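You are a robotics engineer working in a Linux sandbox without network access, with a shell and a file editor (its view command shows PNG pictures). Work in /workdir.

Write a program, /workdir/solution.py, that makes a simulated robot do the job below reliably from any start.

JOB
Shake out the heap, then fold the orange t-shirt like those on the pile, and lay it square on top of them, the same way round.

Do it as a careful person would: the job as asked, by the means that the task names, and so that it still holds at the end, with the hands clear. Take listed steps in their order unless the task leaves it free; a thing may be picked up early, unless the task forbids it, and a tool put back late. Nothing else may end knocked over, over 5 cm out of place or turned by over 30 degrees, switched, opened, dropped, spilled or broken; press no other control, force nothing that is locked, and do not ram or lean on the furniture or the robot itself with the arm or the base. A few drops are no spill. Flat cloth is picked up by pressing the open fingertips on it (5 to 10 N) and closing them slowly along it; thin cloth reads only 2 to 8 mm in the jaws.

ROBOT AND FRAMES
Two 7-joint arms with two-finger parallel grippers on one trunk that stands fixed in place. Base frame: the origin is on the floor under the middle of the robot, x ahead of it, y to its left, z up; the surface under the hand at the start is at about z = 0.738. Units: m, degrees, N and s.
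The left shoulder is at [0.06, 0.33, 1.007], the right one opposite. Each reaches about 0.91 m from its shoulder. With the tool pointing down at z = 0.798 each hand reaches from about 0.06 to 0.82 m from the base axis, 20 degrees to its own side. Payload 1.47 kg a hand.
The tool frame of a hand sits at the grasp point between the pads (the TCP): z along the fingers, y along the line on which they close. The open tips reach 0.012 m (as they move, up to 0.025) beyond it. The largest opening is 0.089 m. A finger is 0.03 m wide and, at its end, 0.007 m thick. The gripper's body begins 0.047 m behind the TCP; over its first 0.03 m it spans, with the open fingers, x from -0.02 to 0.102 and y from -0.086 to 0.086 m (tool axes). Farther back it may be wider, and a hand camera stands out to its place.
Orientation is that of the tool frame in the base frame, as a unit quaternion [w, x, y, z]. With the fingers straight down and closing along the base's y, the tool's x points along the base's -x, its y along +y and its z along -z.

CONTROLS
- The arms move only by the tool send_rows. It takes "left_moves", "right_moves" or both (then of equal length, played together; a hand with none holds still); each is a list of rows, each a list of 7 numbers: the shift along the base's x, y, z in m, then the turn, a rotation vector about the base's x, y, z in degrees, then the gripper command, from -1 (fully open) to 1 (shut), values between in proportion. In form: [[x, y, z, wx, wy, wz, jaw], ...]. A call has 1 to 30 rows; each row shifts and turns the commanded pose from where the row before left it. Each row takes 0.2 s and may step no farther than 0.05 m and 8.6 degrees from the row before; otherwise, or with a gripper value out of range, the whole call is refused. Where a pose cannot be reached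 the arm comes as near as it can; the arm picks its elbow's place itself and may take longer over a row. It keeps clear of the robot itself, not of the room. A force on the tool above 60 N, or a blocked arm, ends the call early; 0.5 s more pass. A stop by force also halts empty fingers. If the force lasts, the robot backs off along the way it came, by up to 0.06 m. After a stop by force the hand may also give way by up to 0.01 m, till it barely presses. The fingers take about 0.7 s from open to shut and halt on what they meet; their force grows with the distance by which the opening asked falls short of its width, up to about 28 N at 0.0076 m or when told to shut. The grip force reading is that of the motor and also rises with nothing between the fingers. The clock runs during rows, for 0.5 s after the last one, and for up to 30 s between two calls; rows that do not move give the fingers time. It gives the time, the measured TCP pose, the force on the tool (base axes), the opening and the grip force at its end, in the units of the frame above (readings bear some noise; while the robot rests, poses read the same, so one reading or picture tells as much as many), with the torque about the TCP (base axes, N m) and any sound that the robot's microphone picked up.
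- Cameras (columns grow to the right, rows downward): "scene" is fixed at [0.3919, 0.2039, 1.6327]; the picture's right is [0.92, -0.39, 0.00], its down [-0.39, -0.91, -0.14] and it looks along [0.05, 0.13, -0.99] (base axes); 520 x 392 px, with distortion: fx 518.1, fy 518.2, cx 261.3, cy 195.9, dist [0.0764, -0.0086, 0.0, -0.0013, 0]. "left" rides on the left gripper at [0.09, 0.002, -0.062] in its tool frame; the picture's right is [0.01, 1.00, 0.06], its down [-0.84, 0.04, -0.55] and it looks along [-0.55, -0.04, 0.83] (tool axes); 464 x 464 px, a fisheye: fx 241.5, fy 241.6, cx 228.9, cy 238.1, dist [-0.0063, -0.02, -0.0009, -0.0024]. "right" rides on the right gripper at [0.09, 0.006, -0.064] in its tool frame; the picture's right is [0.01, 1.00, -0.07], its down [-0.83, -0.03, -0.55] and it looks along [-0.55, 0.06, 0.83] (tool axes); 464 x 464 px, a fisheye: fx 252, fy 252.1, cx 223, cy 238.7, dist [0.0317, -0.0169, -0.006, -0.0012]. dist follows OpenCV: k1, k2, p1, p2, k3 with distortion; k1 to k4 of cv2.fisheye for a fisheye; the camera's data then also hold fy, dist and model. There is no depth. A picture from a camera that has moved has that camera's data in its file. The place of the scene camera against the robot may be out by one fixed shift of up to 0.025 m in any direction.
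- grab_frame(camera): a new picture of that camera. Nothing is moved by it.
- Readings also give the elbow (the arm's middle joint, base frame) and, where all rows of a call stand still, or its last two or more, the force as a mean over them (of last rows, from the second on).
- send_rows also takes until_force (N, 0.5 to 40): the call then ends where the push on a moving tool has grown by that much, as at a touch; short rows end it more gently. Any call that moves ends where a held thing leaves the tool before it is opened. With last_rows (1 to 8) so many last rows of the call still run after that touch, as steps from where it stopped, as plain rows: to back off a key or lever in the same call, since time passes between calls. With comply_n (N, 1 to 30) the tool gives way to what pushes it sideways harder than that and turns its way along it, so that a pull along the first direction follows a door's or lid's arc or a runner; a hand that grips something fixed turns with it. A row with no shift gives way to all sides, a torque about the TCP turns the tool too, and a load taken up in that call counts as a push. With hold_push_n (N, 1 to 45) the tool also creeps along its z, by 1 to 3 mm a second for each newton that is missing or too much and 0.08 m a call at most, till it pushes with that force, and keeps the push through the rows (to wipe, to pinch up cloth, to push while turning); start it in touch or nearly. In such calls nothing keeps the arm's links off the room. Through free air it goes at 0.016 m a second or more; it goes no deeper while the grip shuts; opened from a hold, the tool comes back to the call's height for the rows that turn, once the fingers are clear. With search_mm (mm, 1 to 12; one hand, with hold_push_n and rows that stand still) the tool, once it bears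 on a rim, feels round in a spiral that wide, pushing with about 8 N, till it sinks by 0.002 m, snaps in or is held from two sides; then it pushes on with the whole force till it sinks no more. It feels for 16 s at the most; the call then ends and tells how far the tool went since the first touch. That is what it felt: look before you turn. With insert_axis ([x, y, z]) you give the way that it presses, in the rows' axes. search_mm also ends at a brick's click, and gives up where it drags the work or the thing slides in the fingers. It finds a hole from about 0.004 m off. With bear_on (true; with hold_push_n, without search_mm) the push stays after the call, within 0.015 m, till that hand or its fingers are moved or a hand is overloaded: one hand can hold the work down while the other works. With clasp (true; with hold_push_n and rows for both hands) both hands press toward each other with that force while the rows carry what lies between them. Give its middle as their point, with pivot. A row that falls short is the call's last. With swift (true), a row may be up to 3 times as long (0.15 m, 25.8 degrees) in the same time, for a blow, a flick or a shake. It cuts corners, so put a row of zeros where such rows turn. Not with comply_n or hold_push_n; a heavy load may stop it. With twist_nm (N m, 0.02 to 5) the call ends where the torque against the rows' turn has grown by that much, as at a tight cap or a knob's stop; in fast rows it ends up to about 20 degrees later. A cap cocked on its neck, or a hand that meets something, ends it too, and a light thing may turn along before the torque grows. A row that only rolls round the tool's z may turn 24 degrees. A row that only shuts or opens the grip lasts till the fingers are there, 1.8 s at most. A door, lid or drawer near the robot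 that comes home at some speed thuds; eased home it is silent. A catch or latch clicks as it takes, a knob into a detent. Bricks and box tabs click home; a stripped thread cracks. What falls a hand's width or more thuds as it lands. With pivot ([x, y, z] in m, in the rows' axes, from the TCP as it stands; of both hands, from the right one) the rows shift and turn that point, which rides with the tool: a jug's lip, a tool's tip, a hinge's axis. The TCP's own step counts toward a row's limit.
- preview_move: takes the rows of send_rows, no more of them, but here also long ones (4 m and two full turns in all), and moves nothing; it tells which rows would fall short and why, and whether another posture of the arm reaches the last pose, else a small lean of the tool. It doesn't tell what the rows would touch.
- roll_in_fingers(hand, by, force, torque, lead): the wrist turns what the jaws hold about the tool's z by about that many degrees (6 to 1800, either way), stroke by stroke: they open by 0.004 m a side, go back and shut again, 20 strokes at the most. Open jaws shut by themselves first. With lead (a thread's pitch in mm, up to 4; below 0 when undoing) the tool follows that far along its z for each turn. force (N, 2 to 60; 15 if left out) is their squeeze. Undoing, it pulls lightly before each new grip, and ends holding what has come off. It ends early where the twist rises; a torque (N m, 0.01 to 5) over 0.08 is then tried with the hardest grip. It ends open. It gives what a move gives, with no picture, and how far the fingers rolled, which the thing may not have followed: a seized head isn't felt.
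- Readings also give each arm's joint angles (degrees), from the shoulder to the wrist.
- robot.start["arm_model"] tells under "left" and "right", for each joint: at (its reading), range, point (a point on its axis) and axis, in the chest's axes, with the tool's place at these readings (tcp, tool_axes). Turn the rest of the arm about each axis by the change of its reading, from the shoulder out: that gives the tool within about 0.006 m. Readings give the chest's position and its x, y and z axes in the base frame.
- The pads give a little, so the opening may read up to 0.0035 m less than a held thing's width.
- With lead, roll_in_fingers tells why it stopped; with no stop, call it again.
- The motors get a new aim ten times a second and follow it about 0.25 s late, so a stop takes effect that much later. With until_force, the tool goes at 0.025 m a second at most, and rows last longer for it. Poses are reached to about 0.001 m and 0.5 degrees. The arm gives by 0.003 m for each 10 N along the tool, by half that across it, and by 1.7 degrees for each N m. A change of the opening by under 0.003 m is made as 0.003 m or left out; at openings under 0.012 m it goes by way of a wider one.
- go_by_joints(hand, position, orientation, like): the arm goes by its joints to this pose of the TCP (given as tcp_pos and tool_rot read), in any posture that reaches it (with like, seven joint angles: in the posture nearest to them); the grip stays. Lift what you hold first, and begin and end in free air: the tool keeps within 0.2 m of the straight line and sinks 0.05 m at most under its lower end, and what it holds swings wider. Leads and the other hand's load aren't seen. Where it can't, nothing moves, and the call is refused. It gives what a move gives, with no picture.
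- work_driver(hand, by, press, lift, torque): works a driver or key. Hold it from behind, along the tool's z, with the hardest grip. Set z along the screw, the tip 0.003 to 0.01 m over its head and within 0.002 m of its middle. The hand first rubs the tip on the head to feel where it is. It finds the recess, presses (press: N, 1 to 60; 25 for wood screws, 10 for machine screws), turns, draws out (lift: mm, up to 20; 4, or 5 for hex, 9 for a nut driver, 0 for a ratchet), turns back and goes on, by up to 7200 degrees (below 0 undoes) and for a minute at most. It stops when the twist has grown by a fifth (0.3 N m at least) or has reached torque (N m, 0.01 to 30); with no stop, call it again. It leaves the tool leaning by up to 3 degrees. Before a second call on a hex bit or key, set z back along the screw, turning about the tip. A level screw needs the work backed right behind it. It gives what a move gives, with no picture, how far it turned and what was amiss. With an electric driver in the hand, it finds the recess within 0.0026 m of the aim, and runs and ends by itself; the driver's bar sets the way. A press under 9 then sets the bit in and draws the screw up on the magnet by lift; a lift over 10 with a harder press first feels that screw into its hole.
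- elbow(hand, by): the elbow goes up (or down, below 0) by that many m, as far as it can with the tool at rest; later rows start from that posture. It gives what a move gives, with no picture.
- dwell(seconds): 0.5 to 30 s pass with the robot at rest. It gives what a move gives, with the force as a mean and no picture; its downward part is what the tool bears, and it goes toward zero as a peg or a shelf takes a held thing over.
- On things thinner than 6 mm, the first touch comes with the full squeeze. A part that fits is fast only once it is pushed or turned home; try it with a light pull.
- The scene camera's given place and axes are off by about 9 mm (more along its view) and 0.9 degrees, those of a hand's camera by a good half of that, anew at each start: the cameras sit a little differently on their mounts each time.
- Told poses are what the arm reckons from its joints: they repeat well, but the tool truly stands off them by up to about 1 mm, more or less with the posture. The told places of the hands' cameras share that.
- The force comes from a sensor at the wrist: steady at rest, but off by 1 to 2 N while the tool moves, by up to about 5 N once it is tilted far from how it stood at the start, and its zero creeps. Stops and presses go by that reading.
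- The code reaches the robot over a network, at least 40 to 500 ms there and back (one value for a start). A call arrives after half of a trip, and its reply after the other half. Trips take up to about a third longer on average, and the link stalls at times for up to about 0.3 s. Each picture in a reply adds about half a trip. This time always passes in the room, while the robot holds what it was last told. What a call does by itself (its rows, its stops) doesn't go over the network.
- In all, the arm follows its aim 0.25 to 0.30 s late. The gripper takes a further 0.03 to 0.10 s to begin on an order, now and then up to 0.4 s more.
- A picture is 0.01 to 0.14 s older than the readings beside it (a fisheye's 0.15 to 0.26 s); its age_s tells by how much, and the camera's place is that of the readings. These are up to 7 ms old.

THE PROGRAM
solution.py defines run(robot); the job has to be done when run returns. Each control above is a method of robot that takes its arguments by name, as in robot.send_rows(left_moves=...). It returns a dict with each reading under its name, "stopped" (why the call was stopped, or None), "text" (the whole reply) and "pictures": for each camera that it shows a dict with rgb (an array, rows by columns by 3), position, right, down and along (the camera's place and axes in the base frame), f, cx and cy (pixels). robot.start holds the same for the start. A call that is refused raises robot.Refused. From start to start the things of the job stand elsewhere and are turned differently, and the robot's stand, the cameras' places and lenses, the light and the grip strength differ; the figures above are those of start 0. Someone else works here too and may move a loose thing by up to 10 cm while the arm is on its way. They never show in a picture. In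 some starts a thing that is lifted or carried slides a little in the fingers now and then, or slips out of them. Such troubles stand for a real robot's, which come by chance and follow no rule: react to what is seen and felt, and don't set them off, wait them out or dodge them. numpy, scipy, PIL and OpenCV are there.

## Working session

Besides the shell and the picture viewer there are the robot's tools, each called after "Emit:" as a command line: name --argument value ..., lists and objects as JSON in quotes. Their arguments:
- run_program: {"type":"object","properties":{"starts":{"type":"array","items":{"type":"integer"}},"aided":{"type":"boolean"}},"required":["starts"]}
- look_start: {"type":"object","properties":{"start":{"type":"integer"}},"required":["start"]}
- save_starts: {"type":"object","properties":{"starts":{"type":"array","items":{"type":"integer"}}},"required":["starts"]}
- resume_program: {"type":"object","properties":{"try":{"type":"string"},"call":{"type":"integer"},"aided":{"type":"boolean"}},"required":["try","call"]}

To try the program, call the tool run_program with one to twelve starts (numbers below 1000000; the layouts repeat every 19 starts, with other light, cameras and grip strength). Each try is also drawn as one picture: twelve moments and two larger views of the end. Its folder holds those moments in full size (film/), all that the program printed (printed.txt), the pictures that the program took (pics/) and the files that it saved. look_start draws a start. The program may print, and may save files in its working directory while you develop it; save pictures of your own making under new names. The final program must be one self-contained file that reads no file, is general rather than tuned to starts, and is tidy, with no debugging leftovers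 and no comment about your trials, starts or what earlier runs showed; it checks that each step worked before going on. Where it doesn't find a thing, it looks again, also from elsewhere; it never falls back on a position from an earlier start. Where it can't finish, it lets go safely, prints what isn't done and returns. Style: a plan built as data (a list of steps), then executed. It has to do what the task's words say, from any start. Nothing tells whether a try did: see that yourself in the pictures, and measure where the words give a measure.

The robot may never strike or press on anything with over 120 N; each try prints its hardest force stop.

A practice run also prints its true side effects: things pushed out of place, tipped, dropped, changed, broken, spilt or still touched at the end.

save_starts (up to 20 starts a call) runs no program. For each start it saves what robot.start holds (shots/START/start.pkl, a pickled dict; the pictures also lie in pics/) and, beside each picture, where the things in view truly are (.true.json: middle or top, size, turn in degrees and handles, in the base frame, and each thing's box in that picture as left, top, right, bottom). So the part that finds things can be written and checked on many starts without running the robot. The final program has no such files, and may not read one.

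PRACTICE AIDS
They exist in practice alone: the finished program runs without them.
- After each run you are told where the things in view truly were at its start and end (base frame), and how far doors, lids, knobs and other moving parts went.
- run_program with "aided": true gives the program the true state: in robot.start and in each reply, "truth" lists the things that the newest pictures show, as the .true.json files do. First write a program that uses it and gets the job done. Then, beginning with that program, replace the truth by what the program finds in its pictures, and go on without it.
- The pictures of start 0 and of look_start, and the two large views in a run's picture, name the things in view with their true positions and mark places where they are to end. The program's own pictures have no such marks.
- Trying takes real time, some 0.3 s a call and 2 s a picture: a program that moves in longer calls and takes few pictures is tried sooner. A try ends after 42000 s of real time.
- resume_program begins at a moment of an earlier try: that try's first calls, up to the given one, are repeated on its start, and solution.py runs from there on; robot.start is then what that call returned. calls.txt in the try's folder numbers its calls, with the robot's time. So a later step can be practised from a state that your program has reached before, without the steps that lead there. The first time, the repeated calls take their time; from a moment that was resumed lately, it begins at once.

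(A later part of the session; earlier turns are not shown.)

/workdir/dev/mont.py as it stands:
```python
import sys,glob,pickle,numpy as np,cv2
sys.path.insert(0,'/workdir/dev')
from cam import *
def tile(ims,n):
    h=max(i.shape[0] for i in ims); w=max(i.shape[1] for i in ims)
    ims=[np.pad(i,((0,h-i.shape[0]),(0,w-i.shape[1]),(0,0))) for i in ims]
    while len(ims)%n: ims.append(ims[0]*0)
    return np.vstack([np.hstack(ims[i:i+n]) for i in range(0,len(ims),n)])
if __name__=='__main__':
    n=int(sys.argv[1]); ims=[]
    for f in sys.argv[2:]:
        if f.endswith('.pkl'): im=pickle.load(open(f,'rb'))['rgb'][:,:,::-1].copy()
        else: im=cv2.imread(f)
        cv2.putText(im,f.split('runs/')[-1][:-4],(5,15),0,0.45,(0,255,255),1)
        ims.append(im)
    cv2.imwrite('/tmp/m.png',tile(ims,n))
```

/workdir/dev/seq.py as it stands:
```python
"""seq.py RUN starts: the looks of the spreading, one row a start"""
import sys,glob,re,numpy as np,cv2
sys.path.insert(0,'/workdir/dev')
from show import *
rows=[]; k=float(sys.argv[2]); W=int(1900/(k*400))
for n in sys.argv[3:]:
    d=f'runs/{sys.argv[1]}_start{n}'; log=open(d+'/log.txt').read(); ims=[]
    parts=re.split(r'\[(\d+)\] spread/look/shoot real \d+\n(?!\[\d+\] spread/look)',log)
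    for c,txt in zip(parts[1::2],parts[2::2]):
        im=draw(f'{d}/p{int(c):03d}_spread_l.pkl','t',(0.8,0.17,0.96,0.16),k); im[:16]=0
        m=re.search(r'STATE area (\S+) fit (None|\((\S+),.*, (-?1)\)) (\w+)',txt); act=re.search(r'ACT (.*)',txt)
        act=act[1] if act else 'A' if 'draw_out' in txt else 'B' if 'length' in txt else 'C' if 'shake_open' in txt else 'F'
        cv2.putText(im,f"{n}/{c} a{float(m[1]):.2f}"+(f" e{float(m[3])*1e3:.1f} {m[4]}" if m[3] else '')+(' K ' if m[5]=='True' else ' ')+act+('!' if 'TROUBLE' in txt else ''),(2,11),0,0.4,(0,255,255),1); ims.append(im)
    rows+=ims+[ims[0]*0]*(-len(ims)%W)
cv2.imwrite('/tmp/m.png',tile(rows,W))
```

View /tmp/m.png

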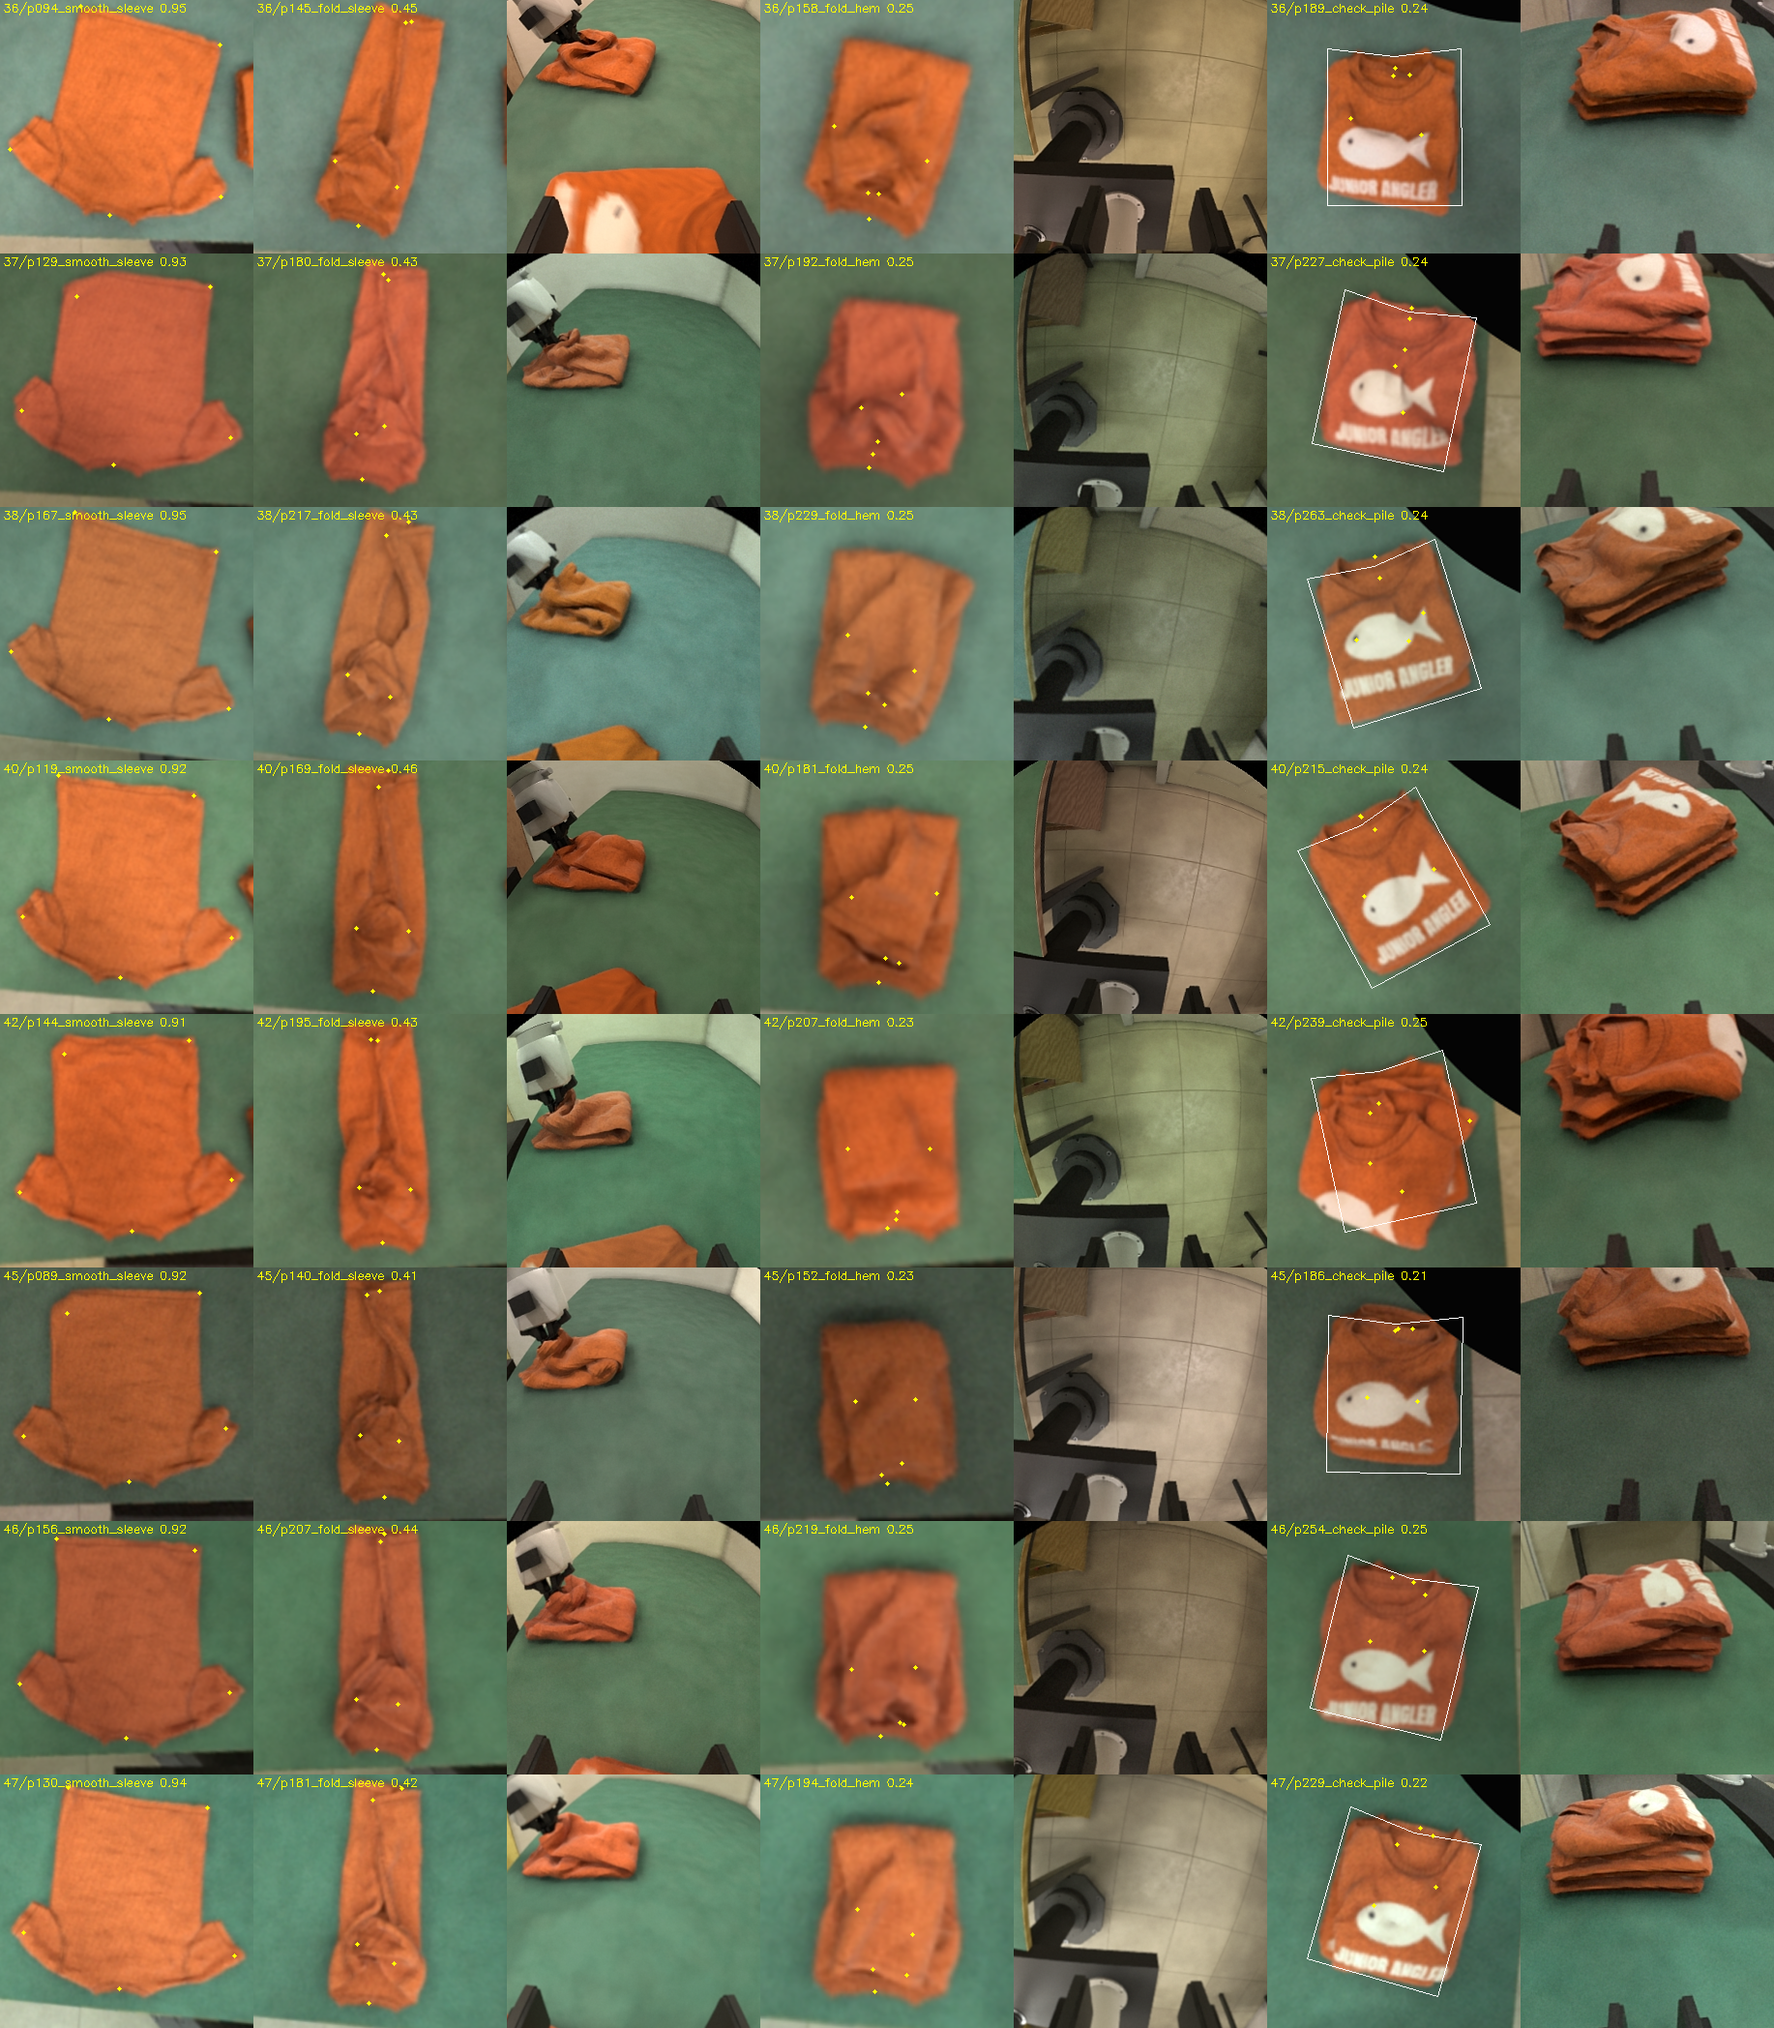

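```bash
cd /workdir && grep -E 'lay_on_pile|TRUTH (packet|carried|laid|final)|VARIANT' runs/011_start42/log.txt | sed 's/ q\[[^]]*\]//g; s/stopped in row.*asked; the//' | cut -c1-250 | tail -17; for n in 36 37 38 40 42 45 46 47; do echo $n $(grep -E 'lay_on_pile/(pinch|take_along/carry)' runs/011_start$n/log.txt | tail -3 | grep -o ' w0[0-9.]*' | tr -d '\n') $(grep 'TRUTH final' runs/011_start$n/log.txt | grep -o 'top [0-9.]*') $(grep '^pile' runs/011_start$n/log.txt | tail -1); done; cat dev/raw.py; d=runs/011_start42; ls $d | grep -E 'lay_on|measure'; python dev/raw.py 5 0.8 $(ls $d/p*lay_on_pile*.pkl | tail -3) $(ls $d/p*measure*.pkl | head -1) $(ls runs/011_start37/p*fold_sleeve_l.pkl | head -1) $(ls runs/011_start45/p*lay_on_pile*.pkl | tail -3) $(ls runs/011_start47/p*fold_corner_l.pkl | head -2)
```

```text
[224] lay_on_pile/pinch real 1 t=394.8  l:[0.2387, 0.4594, 0.914] F[-1.5, -0.2, -1.0] w0.0597 EXTRA['stops so far: 1']
[225] lay_on_pile/pinch real 1 t=397.0  r:[0.2416, 0.3584, 0.9134] F[0.1, -0.8, 0.1] w0.06 EXTRA['stops so far: 1']
[226] lay_on_pile/pinch real 9 t=399.1  l:[0.2378, 0.4593, 0.7915] F[-0.5, -0.1, -0.2] w0.0597 r:[0.242, 0.3598, 0.792] F[-0.2, -0.8, -0.1] w0.06 EXTRA['stops so far: 1']
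[227] lay_on_pile/pinch real 17 t=401.1  c l:[0.2393, 0.4596, 0.7675] F[-0.9, -1.1, 3.3] w0.0597 EXTRA['stops so far: 1']
[228] lay_on_pile/pinch real 21 t=403.1   r:[0.242, 0.3598, 0.7721] F[-0.3, -0.9, 2.0] w0.06 EXTRA['stops so far: 1']
[229] lay_on_pile/pinch real 23 t=404.9  l:[0.2694, 0.4618, 0.7705] F[-3.2, 0.8, 6.8] w0.0055 r:[0.269, 0.3617, 0.7741] F[-2.6, -1.4, 6.1] w0.0025 EXTRA['stops so far: 1']
[230] lay_on_pile/pinch real 12 t=405.8  l:[0.2695, 0.4617, 0.7704] F[-3.7, 0.4, 7.4] w0.0051 r:[0.2691, 0.3617, 0.7741] F[-2.3, -1.6, 5.9] w0.0025 EXTRA['stops so far: 1']
[231] lay_on_pile real 3
[232] lay_on_pile/take_along/carry real 48 t=410.3  l:[0.29, 0.0944, 0.9979] F[-0.2, -3.1, -1.3] w0.0047 r:[0.3175, -0.0219, 0.9961] F[-0.6, 2.2, 0.4] w0.0025 EXTRA['stops so far: 1']
[233] lay_on_pile real 2
   TRUTH carried open 0.12 own [[0.268, 0.048, 0.967], [0.294, -0.054, 0.899], [0.308, 0.103, 0.848], [0.251, 0.028, 0.847]] neck [0.28, 0.056, 0.963] top 0.996 size None
[234] lay_on_pile/take_along/carry real 39 t=413.0  l:[0.4776, 0.1378, 0.8171] F[-1.1, -2.2, 0.0] w0.0047 r:[0.503, 0.0219, 0.8172] F[0.4, 2.1, 0.5] w0.0025 EXTRA['stops so far: 1']
[235] lay_on_pile real 3
   TRUTH laid open 0.24 own [[0.463, 0.092, 0.82], [0.442, -0.038, 0.782], [0.387, 0.097, 0.786], [0.362, 0.059, 0.837]] neck [0.459, 0.095, 0.803] top 0.864 size None
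[236] lay_on_pile/carry real 19 t=415.1  l:[0.5178, 0.1476, 0.9102] F[-0.7, -0.4, -0.7] w0.0279 r:[0.5439, 0.0298, 0.9079] F[0.3, -0.5, -1.4] w0.0283 EXTRA['stops so far: 1']
[237] lay_on_pile/park real 2 t=417.7  l:[0.4215, 0.5511, 1.2793] F[-1.1, -0.2, -0.4] w0.0279 r:[0.3604, -0.4, 1.0504] F[-0.2, -0.1, 0.0] w0.0283 EXTRA['stops so far: 1']
   TRUTH final open 0.25 own [[0.465, 0.085, 0.829], [0.441, -0.038, 0.784], [0.384, 0.096, 0.787], [0.346, 0.053, 0.828]] neck [0.451, 0.096, 0.809] top 0.853 size None
36 w0.0049 w0.0049 w0.0035 w0.0041 w0.0041 w0.0043 top 0.822 pile [0.498 0.1269] 0.1034 [0.1796 0.2102] 0.7643 table 0.7386
37 w0.0044 w0.004 w0.0044 w0.004 w0.0044 w0.004 top 0.836 pile [ 0.4658 -0.0217] -12.0718 [0.1809 0.2108] 0.7851 table 0.7461
38 w0.0036 w0.004 w0.0036 w0.0036 w0.0036 w0.0036 top 0.833 pile [0.4817 0.0685] 17.2195 [0.1792 0.2095] 0.7697 table 0.739
40 w0.0055 w0.0061 w0.0044 w0.0047 w0.0044 w0.0047 top 0.831 pile [0.4349 0.0758] 28.3885 [0.1797 0.21 ] 0.7842 table 0.7499
42 w0.0051 w0.0025 w0.0047 w0.0025 w0.0047 w0.0025 top 0.853 pile [0.4139 0.0637] 12.409 [0.1808 0.2111] 0.7761 table 0.739
45 w0.0074 w0.0066 w0.0062 w0.0062 w0.0062 w0.0062 top 0.834 pile [ 0.4681 -0.0039] -0.808 [0.1799 0.2104] 0.7721 table 0.7434
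46 w0.004 w0.0072 w0.0036 w0.0061 w0.0036 w0.0061 top 0.823 pile [0.4897 0.0443] -13.793 [0.181 0.2114] 0.7838 table 0.7444
47 w0.0046 w0.0053 w0.0042 w0.0046 w0.0042 w0.0046 top 0.827 pile [0.4357 0.0323] -16.1358 [0.1821 0.2123] 0.7788 table 0.7422
"""raw.py N k files"""
import sys,pickle,cv2
sys.path.insert(0,'/workdir/dev')
from mont import tile
ims=[]; k=float(sys.argv[2])
for f in sys.argv[3:]:
    p=pickle.load(open(f,'rb')); im=p['rgb'][...,::-1]
    im=cv2.resize(im,(400,300)) if p['cam']=='scene' else im[:300,32:432]
    im=cv2.resize(im,None,fx=k,fy=k,interpolation=cv2.INTER_CUBIC); cv2.putText(im,f.split('start')[-1][:-4],(3,12),0,0.45,(0,255,255),1); ims.append(im)
cv2.imwrite('/tmp/m.png',tile(ims,int(sys.argv[1])))
p209_measure_pile_l.pkl
p211_measure_pile_l.pkl
p213_measure_pile_l.pkl
p219_measure_pile_l.pkl
p221_lay_on_pile_l.pkl
p222_lay_on_pile_r.pkl
p231_lay_on_pile_l.pkl
p233_lay_on_pile_r.pkl
p235_lay_on_pile_r.pkl
```

View /tmp/m.png

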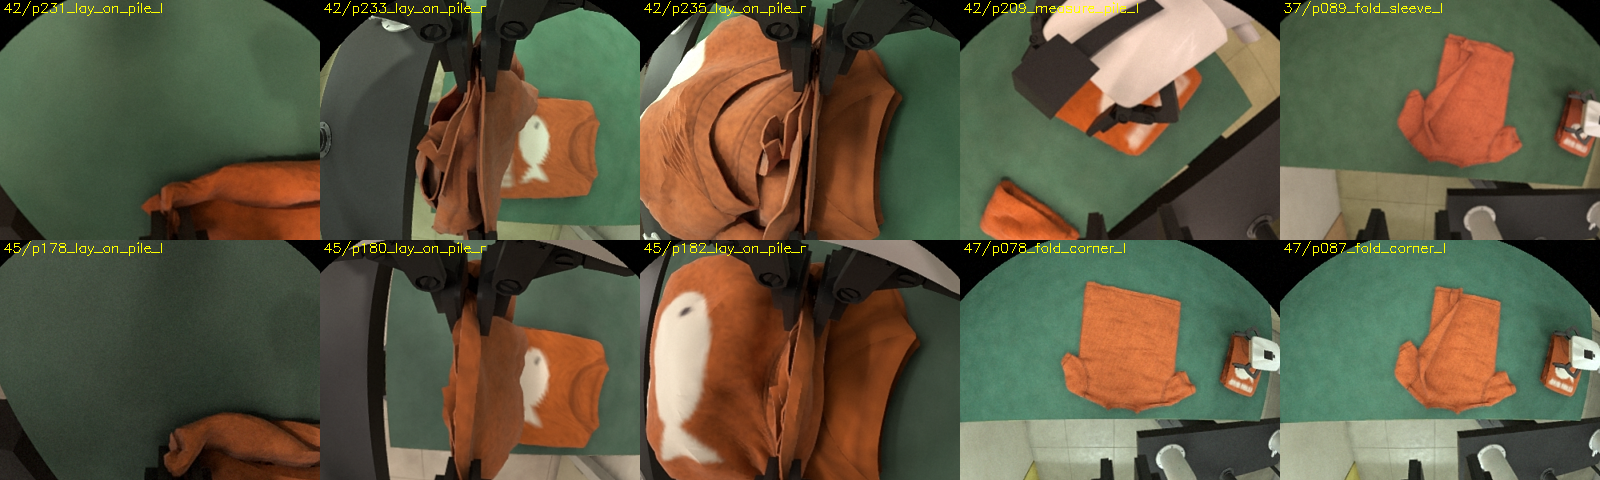

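```bash
cd /workdir && for n in 27 28 29 30 32 33 35; do echo $n $(grep -E 'lay_on_pile/(pinch|take_along/carry)' runs/010_start$n/log.txt | tail -3 | grep -o ' w0[0-9.]*' | tr -d '\n'); done; for n in 36 37 38 40 42 45 46 47; do echo $n $(grep -E 'TRUTH (strip|packet)' runs/011_start$n/log.txt | grep -o 'top [0-9.]*') $(grep -o 'table.*' runs/011_start$n/log.txt | tail -1); done; for n in 39 41 44; do echo $n $(grep -E '^(length|ACT)' runs/011_start$n/log.txt | cut -d' ' -f2 | tr '\n' ' '); done; python dev/seq.py 011 0.47 39 41 43 44 46 38
```

```text
27 w0.0023 w0.0023 w0.0023 w0.0023 w0.0023 w0.0023
28 w0.0019 w0.0031 w0.0019 w0.0028 w0.0019 w0.0031
29 w0.0016 w0.0029 w0.0016 w0.0029 w0.0 w0.0029
30 w0.004 w0.0036 w0.0033 w0.0033 w0.0033 w0.0033
32 w0.0056 w0.0031 w0.0025 w0.0028 w0.0025 w0.0028
33 w0.0043 w0.004 w0.0029 w0.0036 w0.0029 w0.0036
35 w0.0044 w0.0044 w0.0041 w0.0041 w0.0041 w0.0041
36 top 0.774 top 0.801 table 0.7386
37 top 0.781 top 0.823 table 0.7461
38 top 0.782 top 0.805 table 0.739
40 top 0.792 top 0.813 table 0.7499
42 top 0.787 top 0.799 table 0.739
45 top 0.789 top 0.795 table 0.7434
46 top 0.78 top 0.804 table 0.7444
47 top 0.789 top 0.795 table 0.7422
39 R 0.4445 R 0.4895 B Bk Ck Lk 0.4846 R 0.5244 B L 0.3077 R 0.4317 R 0.4401 R
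41 R 0.3581 R 0.3694 R 0.4166 R 0.4493 R 0.5108 B Lk 0.4719 B Ck Bk Ck
44 R 0.4204 R 0.4871 B Bk L 0.298 R 0.4288 R 0.4203 R 0.3599 R 0.3834 R 0.4439 R 0.5016 B Rk
```

View /tmp/m.png

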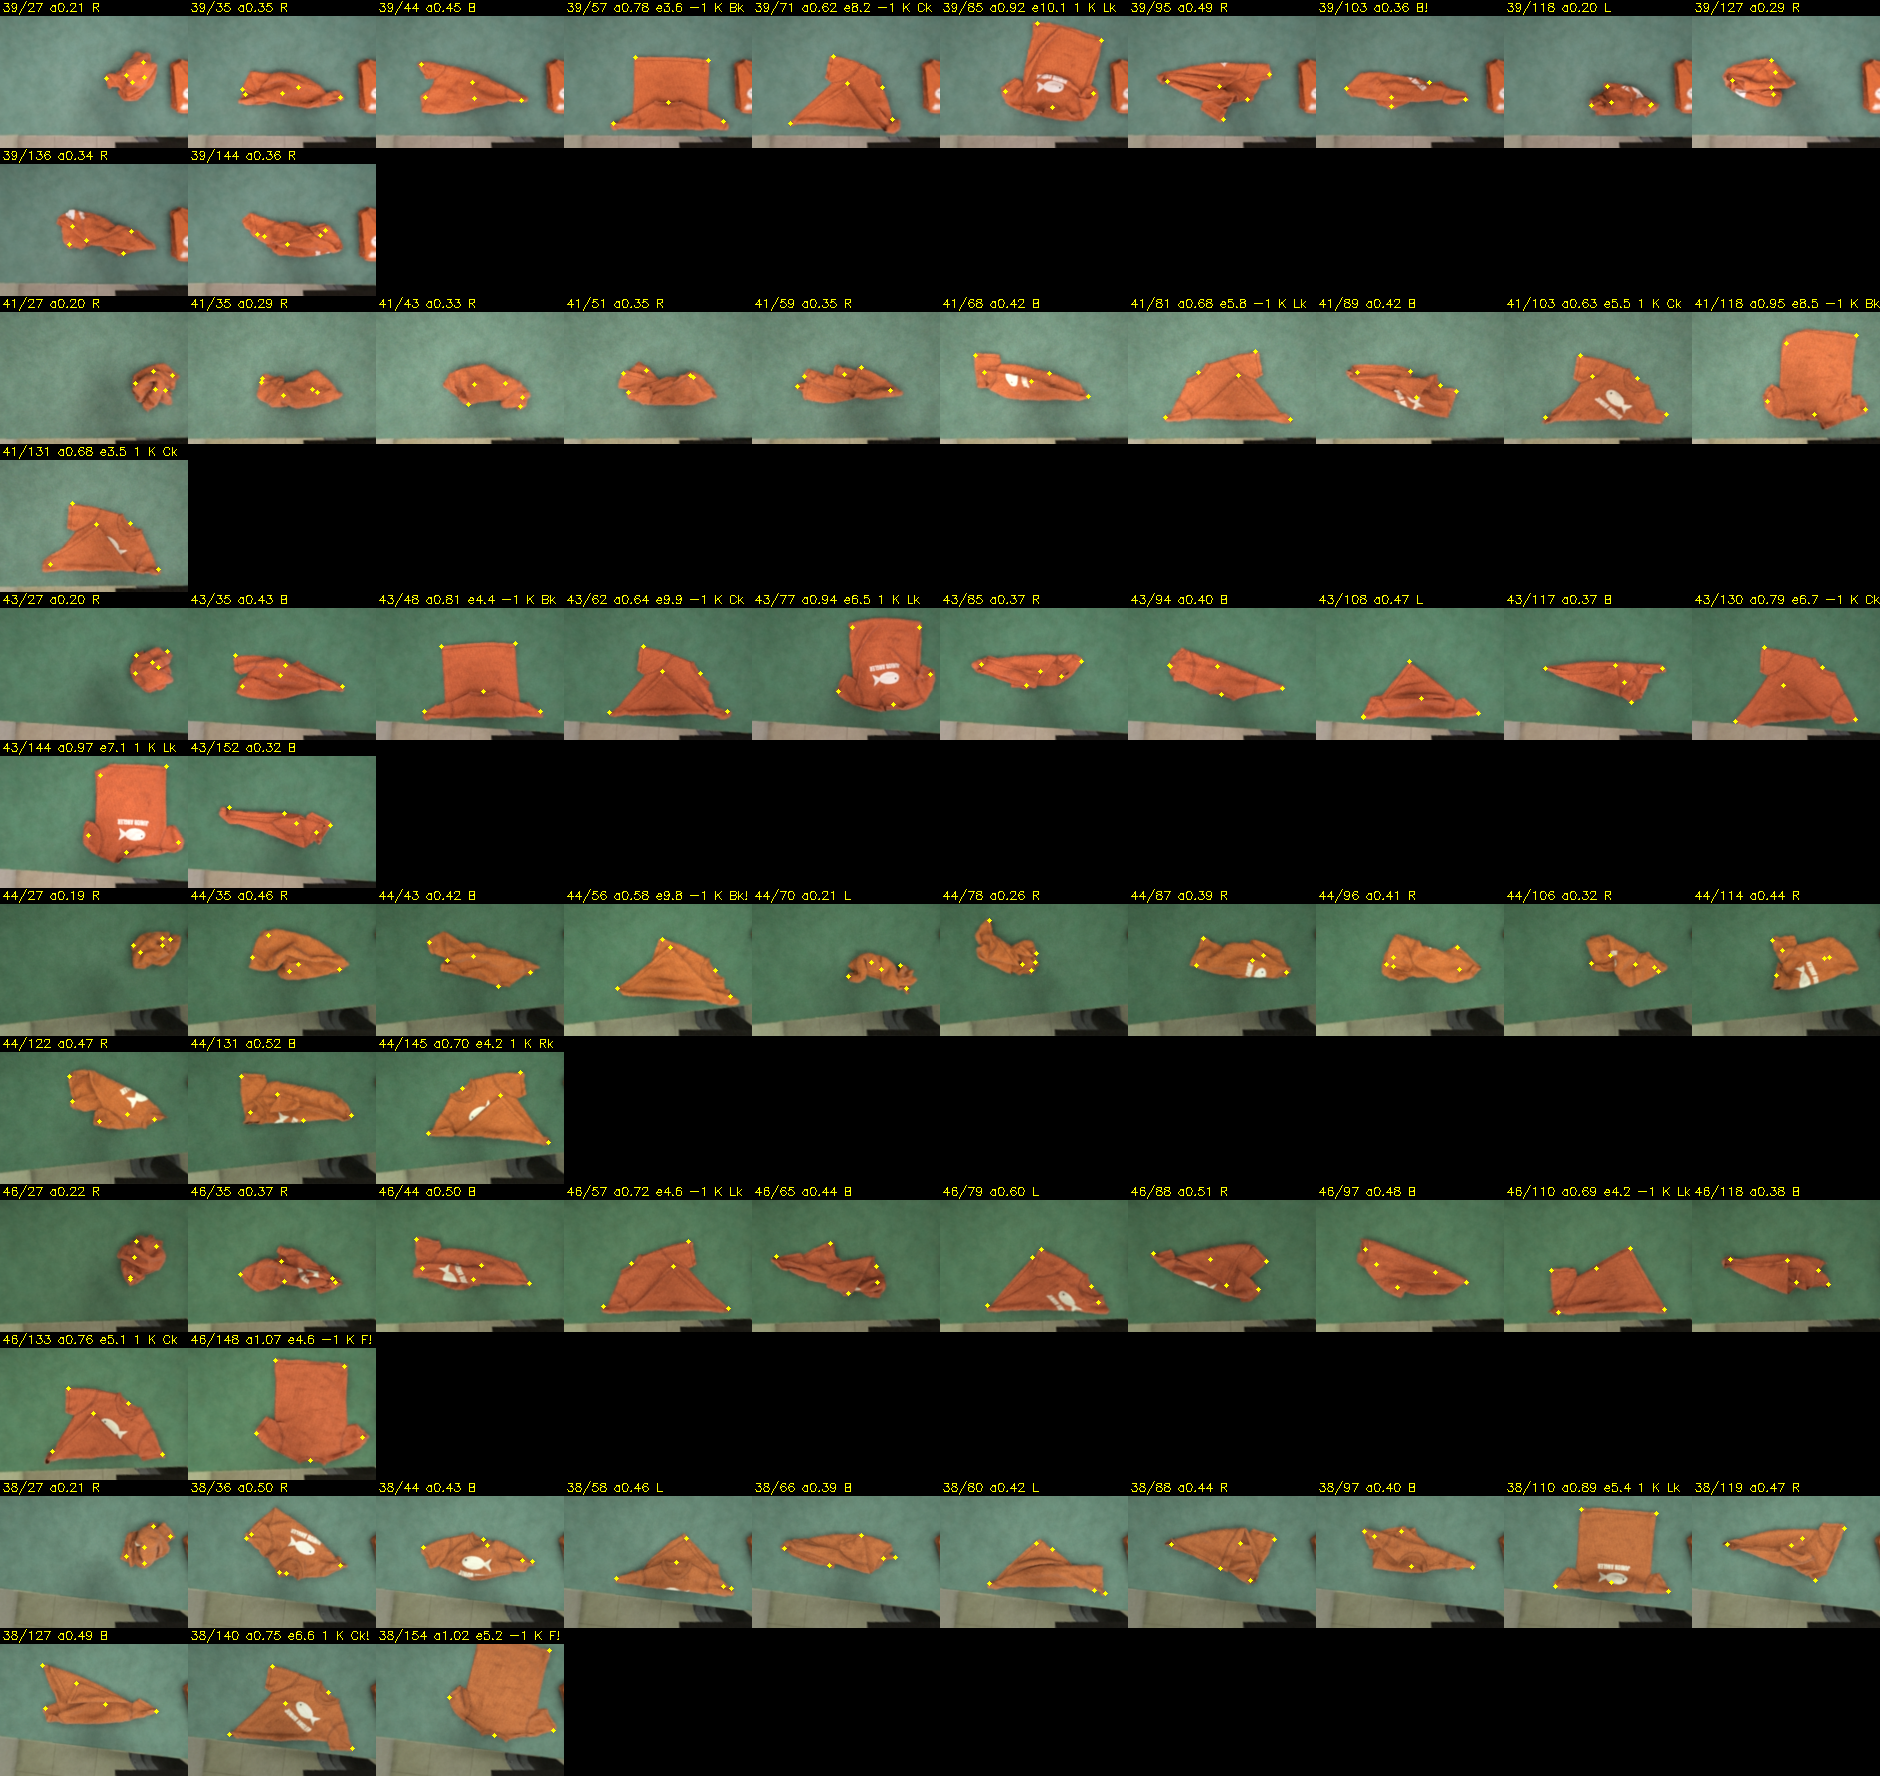

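```bash
cd /workdir && python - <<'E'
import re,glob,numpy as np
for f in sorted(glob.glob('runs/011_start*/log.txt')):
    L=open(f).read().split('\n'); act=None; b=None
    for i,l in enumerate(L):
        if l.startswith('berth'): b=l[6:26]
        if l.startswith('ACT'): act=l[4:]
        if 'TRUTH look' in l and act and act[0]=='L':
            c=np.array(eval(re.search(r'own (\[\[.*\]\])',l)[1])); o=np.argsort(c[:,1]); print(f[14:16],act,b,'right',c[o[0],:2],'left',c[o[-1],:2]); act=None
        if 'slipped' in l:
            print('   SLIP',f[14:16],act,re.findall(r' w(0[.\d]*)',L[i-2]+L[i-3]),re.sub(r' q\[[^]]*\]','',L[i-1])[12:260])
E
```

```text
36 L [0.29 0.27] 0.0 far  right [0.479 0.34 ] left [0.462 0.826]
   SLIP 37 Ck ['0.0032', '0.0024'] shake_open/carry real 106 t=114.5 stopped in row 30 (left hand): the arm was blocked (arm near the other arm); the commanded l:[0.342, 0.5722, 0.7863] F[0.6, 0.2, -0.3] w0.0281 r:[0.3156, 0.2592, 0.7861] F[-0.1, 0.6, 0.0] w0.0284 EXTRA['stops so fa
38 L [0.33 0.26] -5.0 far right [0.474 0.35 ] left [0.513 0.821]
38 L [0.33 0.26] -5.0 far right [0.552 0.339] left [0.53  0.777]
38 Lk [0.33 0.26] -5.0 far right [0.598 0.312] left [0.529 0.811]
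   SLIP 38 Ck ['0.0027', '0.0032'] /shake_open/carry real 76 t=319.3 stopped in row 28 (left hand): the arm was blocked (arm near the other arm); the commanded l:[0.3996, 0.61, 0.7847] F[-0.1, 0.3, 0.7] w0.0276 r:[0.3161, 0.31, 0.7848] F[-2.8, 1.1, 1.3] w0.0281 EXTRA['stops so far: 
39 Lk [0.28 0.36] -15.0 fa right [0.484 0.359] left [0.457 0.792]
   SLIP 39 B ['0.004', '0.0051'] /shake_open/carry real 53 t=242.9 stopped in row 4 (right hand): the arm was blocked; the commanded pose is now the measured l:[0.3771, 0.788, 1.1184] F[-0.3, -1.2, 0.1] w0.004 r:[0.3781, 0.2703, 1.147] F[-0.9, 1.7, -2.5] w0.0051 EXTRA['stops so fa
39 L [0.28 0.27] 0.0 far  right [0.496 0.604] left [0.462 0.788]
40 Lk [0.31 0.28] -5.0 far right [0.435 0.356] left [0.478 0.801]
41 Lk [0.28 0.27] 0.0 far  right [0.397 0.363] left [0.476 0.786]
   SLIP 42 Ck ['0.0279', '0.0276', '0.0032', '0.0025'] shake_open/carry real 5 t=120.1 stopped in row 1 (left hand): the arm was blocked (arm near the other arm); the commanded  l:[0.256, 0.5862, 0.7811] F[-0.8, -0.1, -0.5] w0.0279 r:[0.2568, 0.2687, 0.7811] F[-0.6, -0.7, -0.1] w0.0276 EXTRA['left hand
42 Lk [0.28 0.27] 0.0 far  right [0.403 0.404] left [0.532 0.832]
42 Lk [0.28 0.27] 0.0 far  right [0.43  0.384] left [0.477 0.869]
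43 Lk [0.32 0.24] 0.0 far  right [0.508 0.357] left [0.495 0.784]
43 L [0.29 0.26] 0.0 far  right [0.478 0.286] left [0.479 0.784]
43 Lk [0.32 0.24] 0.0 far  right [0.44  0.354] left [0.516 0.786]
   SLIP 44 Bk ['0.0037', '0.0031'] shake_open/carry real 36 t=146.6 stopped in row 4 (right hand): the arm was blocked; the commanded pose is now the measured l:[0.4902, 0.6805, 1.1125] F[-0.1, -0.1, 0.1] w0.0037 r:[0.4533, 0.2293, 1.1356] F[0.6, 2.0, -2.0] w0.0031 EXTRA['stops so f
44 L [0.35 0.24] -5.0 far right [0.524 0.55 ] left [0.664 0.749]
   SLIP 45 Ck ['0.0023', '0.0031'] shake_open/carry real 106 t=142.9 stopped in row 29 (left hand): the arm was blocked (arm near the other arm); the commanded l:[0.2778, 0.577, 0.7855] F[-0.1, 1.2, 0.4] w0.0285 r:[0.2763, 0.2708, 0.7842] F[-1.8, 1.0, -0.3] w0.0285 EXTRA['left hand 
46 Lk [0.28 0.27] 0.0 far  right [0.385 0.425] left [0.495 0.858]
46 L [0.28 0.27] 0.0 far  right [0.475 0.371] left [0.506 0.851]
46 Lk [0.28 0.27] 0.0 far  right [0.377 0.381] left [0.483 0.798]
```

```bash
cd /workdir && grep -H 'blocked' runs/0{09,10,11}_start*/log.txt | sed 's/runs.//; s/_start/ /; s/.log.txt//; s/real [0-9]* t=[0-9.]* stopped in//; s/the arm was blocked//; s/; the commanded[a-z ]* l:/ l:/; s/ F\[[^]]*\]//g; s/stops so far//' | cut -c1-430; echo; grep -h -o "EXTRA.*" runs/011_start*/log.txt | sed 's/[-0-9.]\+/N/g' | tr "'" '\n' | sort | uniq -c | sort -rn | cut -c1-200 | head -14; grep -B3 -A1 'blocked' runs/011_start39/log.txt | cut -c1-400; sed -n 1,60p dev/mock.py
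```

```text
009 17:[195] spread/shake_open/carry  row 4 (right hand):  l:[0.3884, 0.7931, 1.11] w0.0035 q[-37, 21, -25, 68, 9, 92, 58] r:[0.389, 0.2701, 1.1328] w0.0027 q[52, 30, 12, 57, -1, 73, -21] EXTRA[': 1']
009 21:[43] spread/shake_open/carry  row 4 (right hand):  l:[0.3979, 0.7338, 1.1168] w0.0034 q[-29, 11, -24, 80, 5, 89, 33] r:[0.3997, 0.26, 1.1451] w0.0034 q[54, 29, 6, 56, 4, 74, -35] EXTRA[': 1']
009 23:[199] spread/shake_open/carry  row 4 (right hand):  l:[0.3804, 0.7538, 1.1063] w0.0027 q[-65, 12, 14, 80, -3, 88, 42] r:[0.3806, 0.2694, 1.1316] w0.003 q[55, 30, 7, 56, 5, 75, -35] EXTRA[': 1']
010 25:[165] spread/shake_open/carry  row 4 (right hand):  l:[0.4794, 0.7104, 1.1108] w0.0043 q[-18, 22, -34, 68, 12, 92, 25] r:[0.4425, 0.2282, 1.1352] w0.0052 q[66, 30, -20, 57, 18, 76, -39] EXTRA[': 1']
010 30:[110] spread/shake_open/carry  row 27 (left hand):  (arm near the other arm) l:[0.3066, 0.6634, 0.7897] w0.0284 q[-37, 9, -16, 141, 5, 31, 24] r:[0.2493, 0.3546, 0.789] w0.0284 q[66, 57, 15, 63, -14, 56, -1] EXTRA[': 1']
010 31:[53] spread/shake_open/carry  row 4 (right hand):  l:[0.4617, 0.7576, 1.1163] w0.0033 q[-42, 23, -6, 62, 2, 92, 49] r:[0.4208, 0.2603, 1.1268] w0.0059 q[55, 30, -1, 58, 15, 72, -53] EXTRA[': 1']
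010 33:[79] spread/shake_open/carry  row 29 (left hand):  (arm near the other arm) l:[0.3009, 0.573, 0.7834] w0.0284 q[9, -8, -58, 161, 60, 16, -24] r:[0.2742, 0.2917, 0.7827] w0.0277 q[75, 45, 3, 86, -37, 47, 20] EXTRA['left hand out of reach, approached as far as the arm can: row 29 (row 29: the arm would meet the other arm; short by 0.01 m and 0.0 degrees)', 'right hand out of reach, approached as far as the arm can: row 29
010 34:[70] spread/shake_open/carry  row 30 (left hand):  (arm near the other arm) l:[0.324, 0.6705, 0.7976] w0.0279 q[-42, 10, -10, 137, 4, 32, 20] r:[0.2438, 0.3725, 0.801] w0.0275 q[64, 49, 15, 83, -20, 27, 11] EXTRA[': 1']
010 34:[126] spread/shake_open/carry  row 4 (right hand):  l:[0.4524, 0.7464, 1.1305] w0.0048 q[-29, 22, -25, 64, 9, 93, 36] r:[0.3826, 0.3141, 1.0908] w0.0067 q[55, 34, 14, 59, -9, 64, 3] EXTRA[': 2']
011 37:[58] spread/shake_open/carry  row 30 (left hand):  (arm near the other arm) l:[0.342, 0.5722, 0.7863] w0.0281 q[-45, 0, 3, 155, 68, 19, -22] r:[0.3156, 0.2592, 0.7861] w0.0284 q[78, 37, -9, 103, -37, 25, 18] EXTRA[': 1']
011 38:[150] spread/shake_open/carry  row 28 (left hand):  (arm near the other arm) l:[0.3996, 0.61, 0.7847] w0.0276 q[-27, 11, -17, 141, 62, 28, -23] r:[0.3161, 0.31, 0.7848] w0.0281 q[80, 52, -8, 75, -25, 49, 16] EXTRA[': 1']
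011 39:[113] spread/shake_open/carry  row 4 (right hand):  l:[0.3771, 0.788, 1.1184] w0.004 q[-31, 20, -33, 70, 11, 93, 24] r:[0.3781, 0.2703, 1.147] w0.0051 q[56, 28, 10, 57, -5, 73, -2] EXTRA[': 1']
011 42:[60] spread/shake_open/carry  row 1 (left hand):  (arm near the other arm) l:[0.256, 0.5862, 0.7811] w0.0279 q[7, -19, -70, 168, 29, 9, 0] r:[0.2568, 0.2687, 0.7811] w0.0276 q[85, 39, -9, 99, -31, 36, 10] EXTRA['left hand out of reach, approached as far as the arm can: row 1 (row 1: the arm would meet the other arm; short by 0.01 m and 0.0 degrees)', 'right hand out of reach, approached as far as the arm can: row 1 (row
011 44:[65] spread/shake_open/carry  row 4 (right hand):  l:[0.4902, 0.6805, 1.1125] w0.0037 q[-68, 20, 39, 71, -13, 92, 47] r:[0.4533, 0.2293, 1.1356] w0.0031 q[54, 29, -3, 57, 11, 74, -56] EXTRA[': 1']
011 45:[72] spread/shake_open/carry  row 29 (left hand):  (arm near the other arm) l:[0.2778, 0.577, 0.7855] w0.0285 q[8, -16, -64, 166, 40, 9, -6] r:[0.2763, 0.2708, 0.7842] w0.0285 q[71, 42, 7, 92, -40, 46, 13] EXTRA['left hand out of reach, approached as far as the arm can: row 29 (row 29: the arm would meet the other arm; short by 0.01 m and 0.0 degrees)', 'right hand out of reach, approached as far as the arm can: row 29 

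    544 ]
    544 EXTRA[
    539 stops so far: N
      8 right hand out of reach, approached as far as the arm can: row N (row N: the arm would meet the other arm; short by N m and N degrees)
      7 , 
      4 left hand out of reach, approached as far as the arm can: row N (row N: the arm would meet the other arm; short by N m and N degrees)
[111] spread/shake_open/carry real 39 t=238.4  l:[0.378, 0.7693, 1.1182] F[0.5, -1.1, -1.3] w0.004 q[-29, 18, -33, 72, 9, 94, 26] r:[0.3792, 0.2668, 1.1169] F[0.1, 0.9, -1.0] w0.0051 q[56, 28, 9, 62, -4, 71, -3]
[112] spread/shake_open/carry real 46 t=240.7 stopped in row 6 (right hand): the force on the tool changed by as much as was asked; the  l:[0.3799, 0.7933, 1.1217] F[0.4, -3.8, -0.6] w0.004 q[-33, 24, -33, 63, 13, 97, 24] r:[0.379, 0.2444, 1.122] F[-0.4, 3.7, -0.2] w0.0051 q[55, 28, 9, 58, -3, 79, -4]
span 0.516
[113] spread/shake_open/carry real 53 t=242.9 stopped in row 4 (right hand): the arm was blocked; the commanded pose is now the measured l:[0.3771, 0.788, 1.1184] F[-0.3, -1.2, 0.1] w0.004 q[-31, 20, -33, 70, 11, 93, 24] r:[0.3781, 0.2703, 1.147] F[-0.9, 1.7, -2.5] w0.0051 q[56, 28, 10, 57, -5, 73, -2] EXTRA['stops so far: 1']
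TROUBLE the cloth slipped from the fingers
"""kinematic stand-in: catches crashes, refusals, reach and joint limit trouble"""
import sys,pickle,glob,numpy as np,os,json
sys.path.insert(0,'/workdir/dev')
from scipy.spatial.transform import Rotation as Rot
def rot(a,t):
    K=np.array([[0,-a[2],a[1]],[a[2],0,-a[0]],[-a[1],a[0],0]]); return np.eye(3)+np.sin(t)*K+(1-np.cos(t))*K@K
class Arm:
    def __init__(s,m):
        s.at=np.radians(m['at']); s.rng=np.radians(m['range']); s.pt=np.array(m['point'])+[0,0,1.007]; s.ax=np.array(m['axis']); s.ax/=np.linalg.norm(s.ax,axis=1)[:,None]
        s.tcp=np.array(m['tcp'])+[0,0,1.007]; s.R=Rot.from_matrix(np.array(m['tool_axes']).T).as_matrix(); s.q=s.at.copy()
    def fk(s,q):
        R=np.eye(3); t=np.zeros(3); pts=[];axs=[]
        for i in range(7):
            pts.append(R@s.pt[i]+t); axs.append(R@s.ax[i])
            Q=rot(s.ax[i],q[i]-s.at[i]); t=t+R@(s.pt[i]-Q@s.pt[i]); R=R@Q
        return R@s.tcp+t,R@s.R,np.array(pts),np.array(axs)
    def ik(s,p,R,it=25):
        q=s.q.copy()
        for _ in range(it):
            pp,RR,pts,axs=s.fk(q)
            e=np.r_[p-pp,0.3*Rot.from_matrix(R@RR.T).as_rotvec()]
            if np.linalg.norm(e)<1e-4: break
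            J=np.vstack([np.cross(axs,pp-pts).T,0.3*axs.T])
            dq=J.T@np.linalg.solve(J@J.T+(1e-4+0.3*np.linalg.norm(e))*np.eye(6),e)
            q=np.clip(q+dq*min(1,0.3/np.abs(dq).max()),s.rng[:,0],s.rng[:,1])
        s.q=q; return np.linalg.norm(e)
class Mock:
    class Refused(Exception): pass
    def __init__(s,n,pics=None,out=sys.stdout):
        s.start=pickle.load(open(f'/workdir/shots/{n}/start.pkl','rb')); s.out=out
        s.truth=s.start['truth']=json.load(open(f'/workdir/shots/{n}/pics/000_scene.true.json'))['things']
        s.z0=min(c[2] for c in s.truth[0]['own_corners'])-0.001
        s.arm={h:Arm(s.start['arm_model'][h]) for h in('left','right')}
        s.cmd={h:s.arm[h].fk(s.arm[h].q)[:2] for h in s.arm}; s.w={h:0.089 for h in s.arm}; s.t=0; s.pics=pics; s.n=0
    def reply(s,stopped=None):
        s.n+=1
        r=dict(stopped=stopped,text='',time_s=round(s.t,1),truth=s.truth,pictures={})
        for h,a in s.arm.items():
            p,R,pts,_=a.fk(a.q); q=Rot.from_matrix(R).as_quat()
            r.update({h+'_tcp_pos':np.round(p,4).tolist(),h+'_tool_rot':[q[3],*q[:3]],h+'_ft_force':[0,0,0],h+'_mean force':[0,0,0],h+'_grip_width':round(max(s.w[h],0.004),4),h+'_finger_force':27 if s.w[h]<0.004 else 0,h+'_joint angles':np.degrees(a.q).tolist(),h+'_elbow':pts[3].tolist()})
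        return r
    def send_rows(s,left_moves=None,right_moves=None,swift=False,until_force=None,**kw):
        mv={h:m for h,m in(('left',left_moves),('right',right_moves)) if m is not None}
        n={len(m) for m in mv.values()}; assert len(n)==1; n=n.pop(); assert 1<=n<=30
        json.dumps(mv); k=3 if swift else 1; s.t+=0.8; worst={}
        for i in range(n):
            s.t+=0.2
            for h,m in mv.items():
                r=np.array(m[i]); assert np.linalg.norm(r[:3])<=0.05*k+1e-9 and np.linalg.norm(r[3:6])<=8.6*k and abs(r[6])<=1,r
                p,R=s.cmd[h]; p=p+r[:3]; R=Rot.from_rotvec(np.radians(r[3:6])).as_matrix()@R
                s.w[h]=(1-r[6])*0.0445
                low=p[2]+0.0245*R[2,2]-0.015*abs(R[2,0]); hit=low<s.z0
                if hit and until_force: p[2]+=s.z0-low
                elif low<s.z0-0.003: print('MOCK: into table',s.n+1,h,p,file=s.out)
                s.cmd[h]=(p,R); e=s.arm[h].ik(p,R)
                if e>max(0.003,worst.get(h,(0,))[0]): worst[h]=(round(e,3),np.round(p,3),np.round(np.degrees(s.arm[h].q)))
                if hit and until_force: return s.reply('force')
            if until_force and i==4 and abs(r[2])<0.001: return s.reply('force')
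        if worst and s.n>getattr(s,'said',-9)+3: s.said=s.n; print('MOCK: short',s.n+1,worst,file=s.out)
        return s.reply()
```

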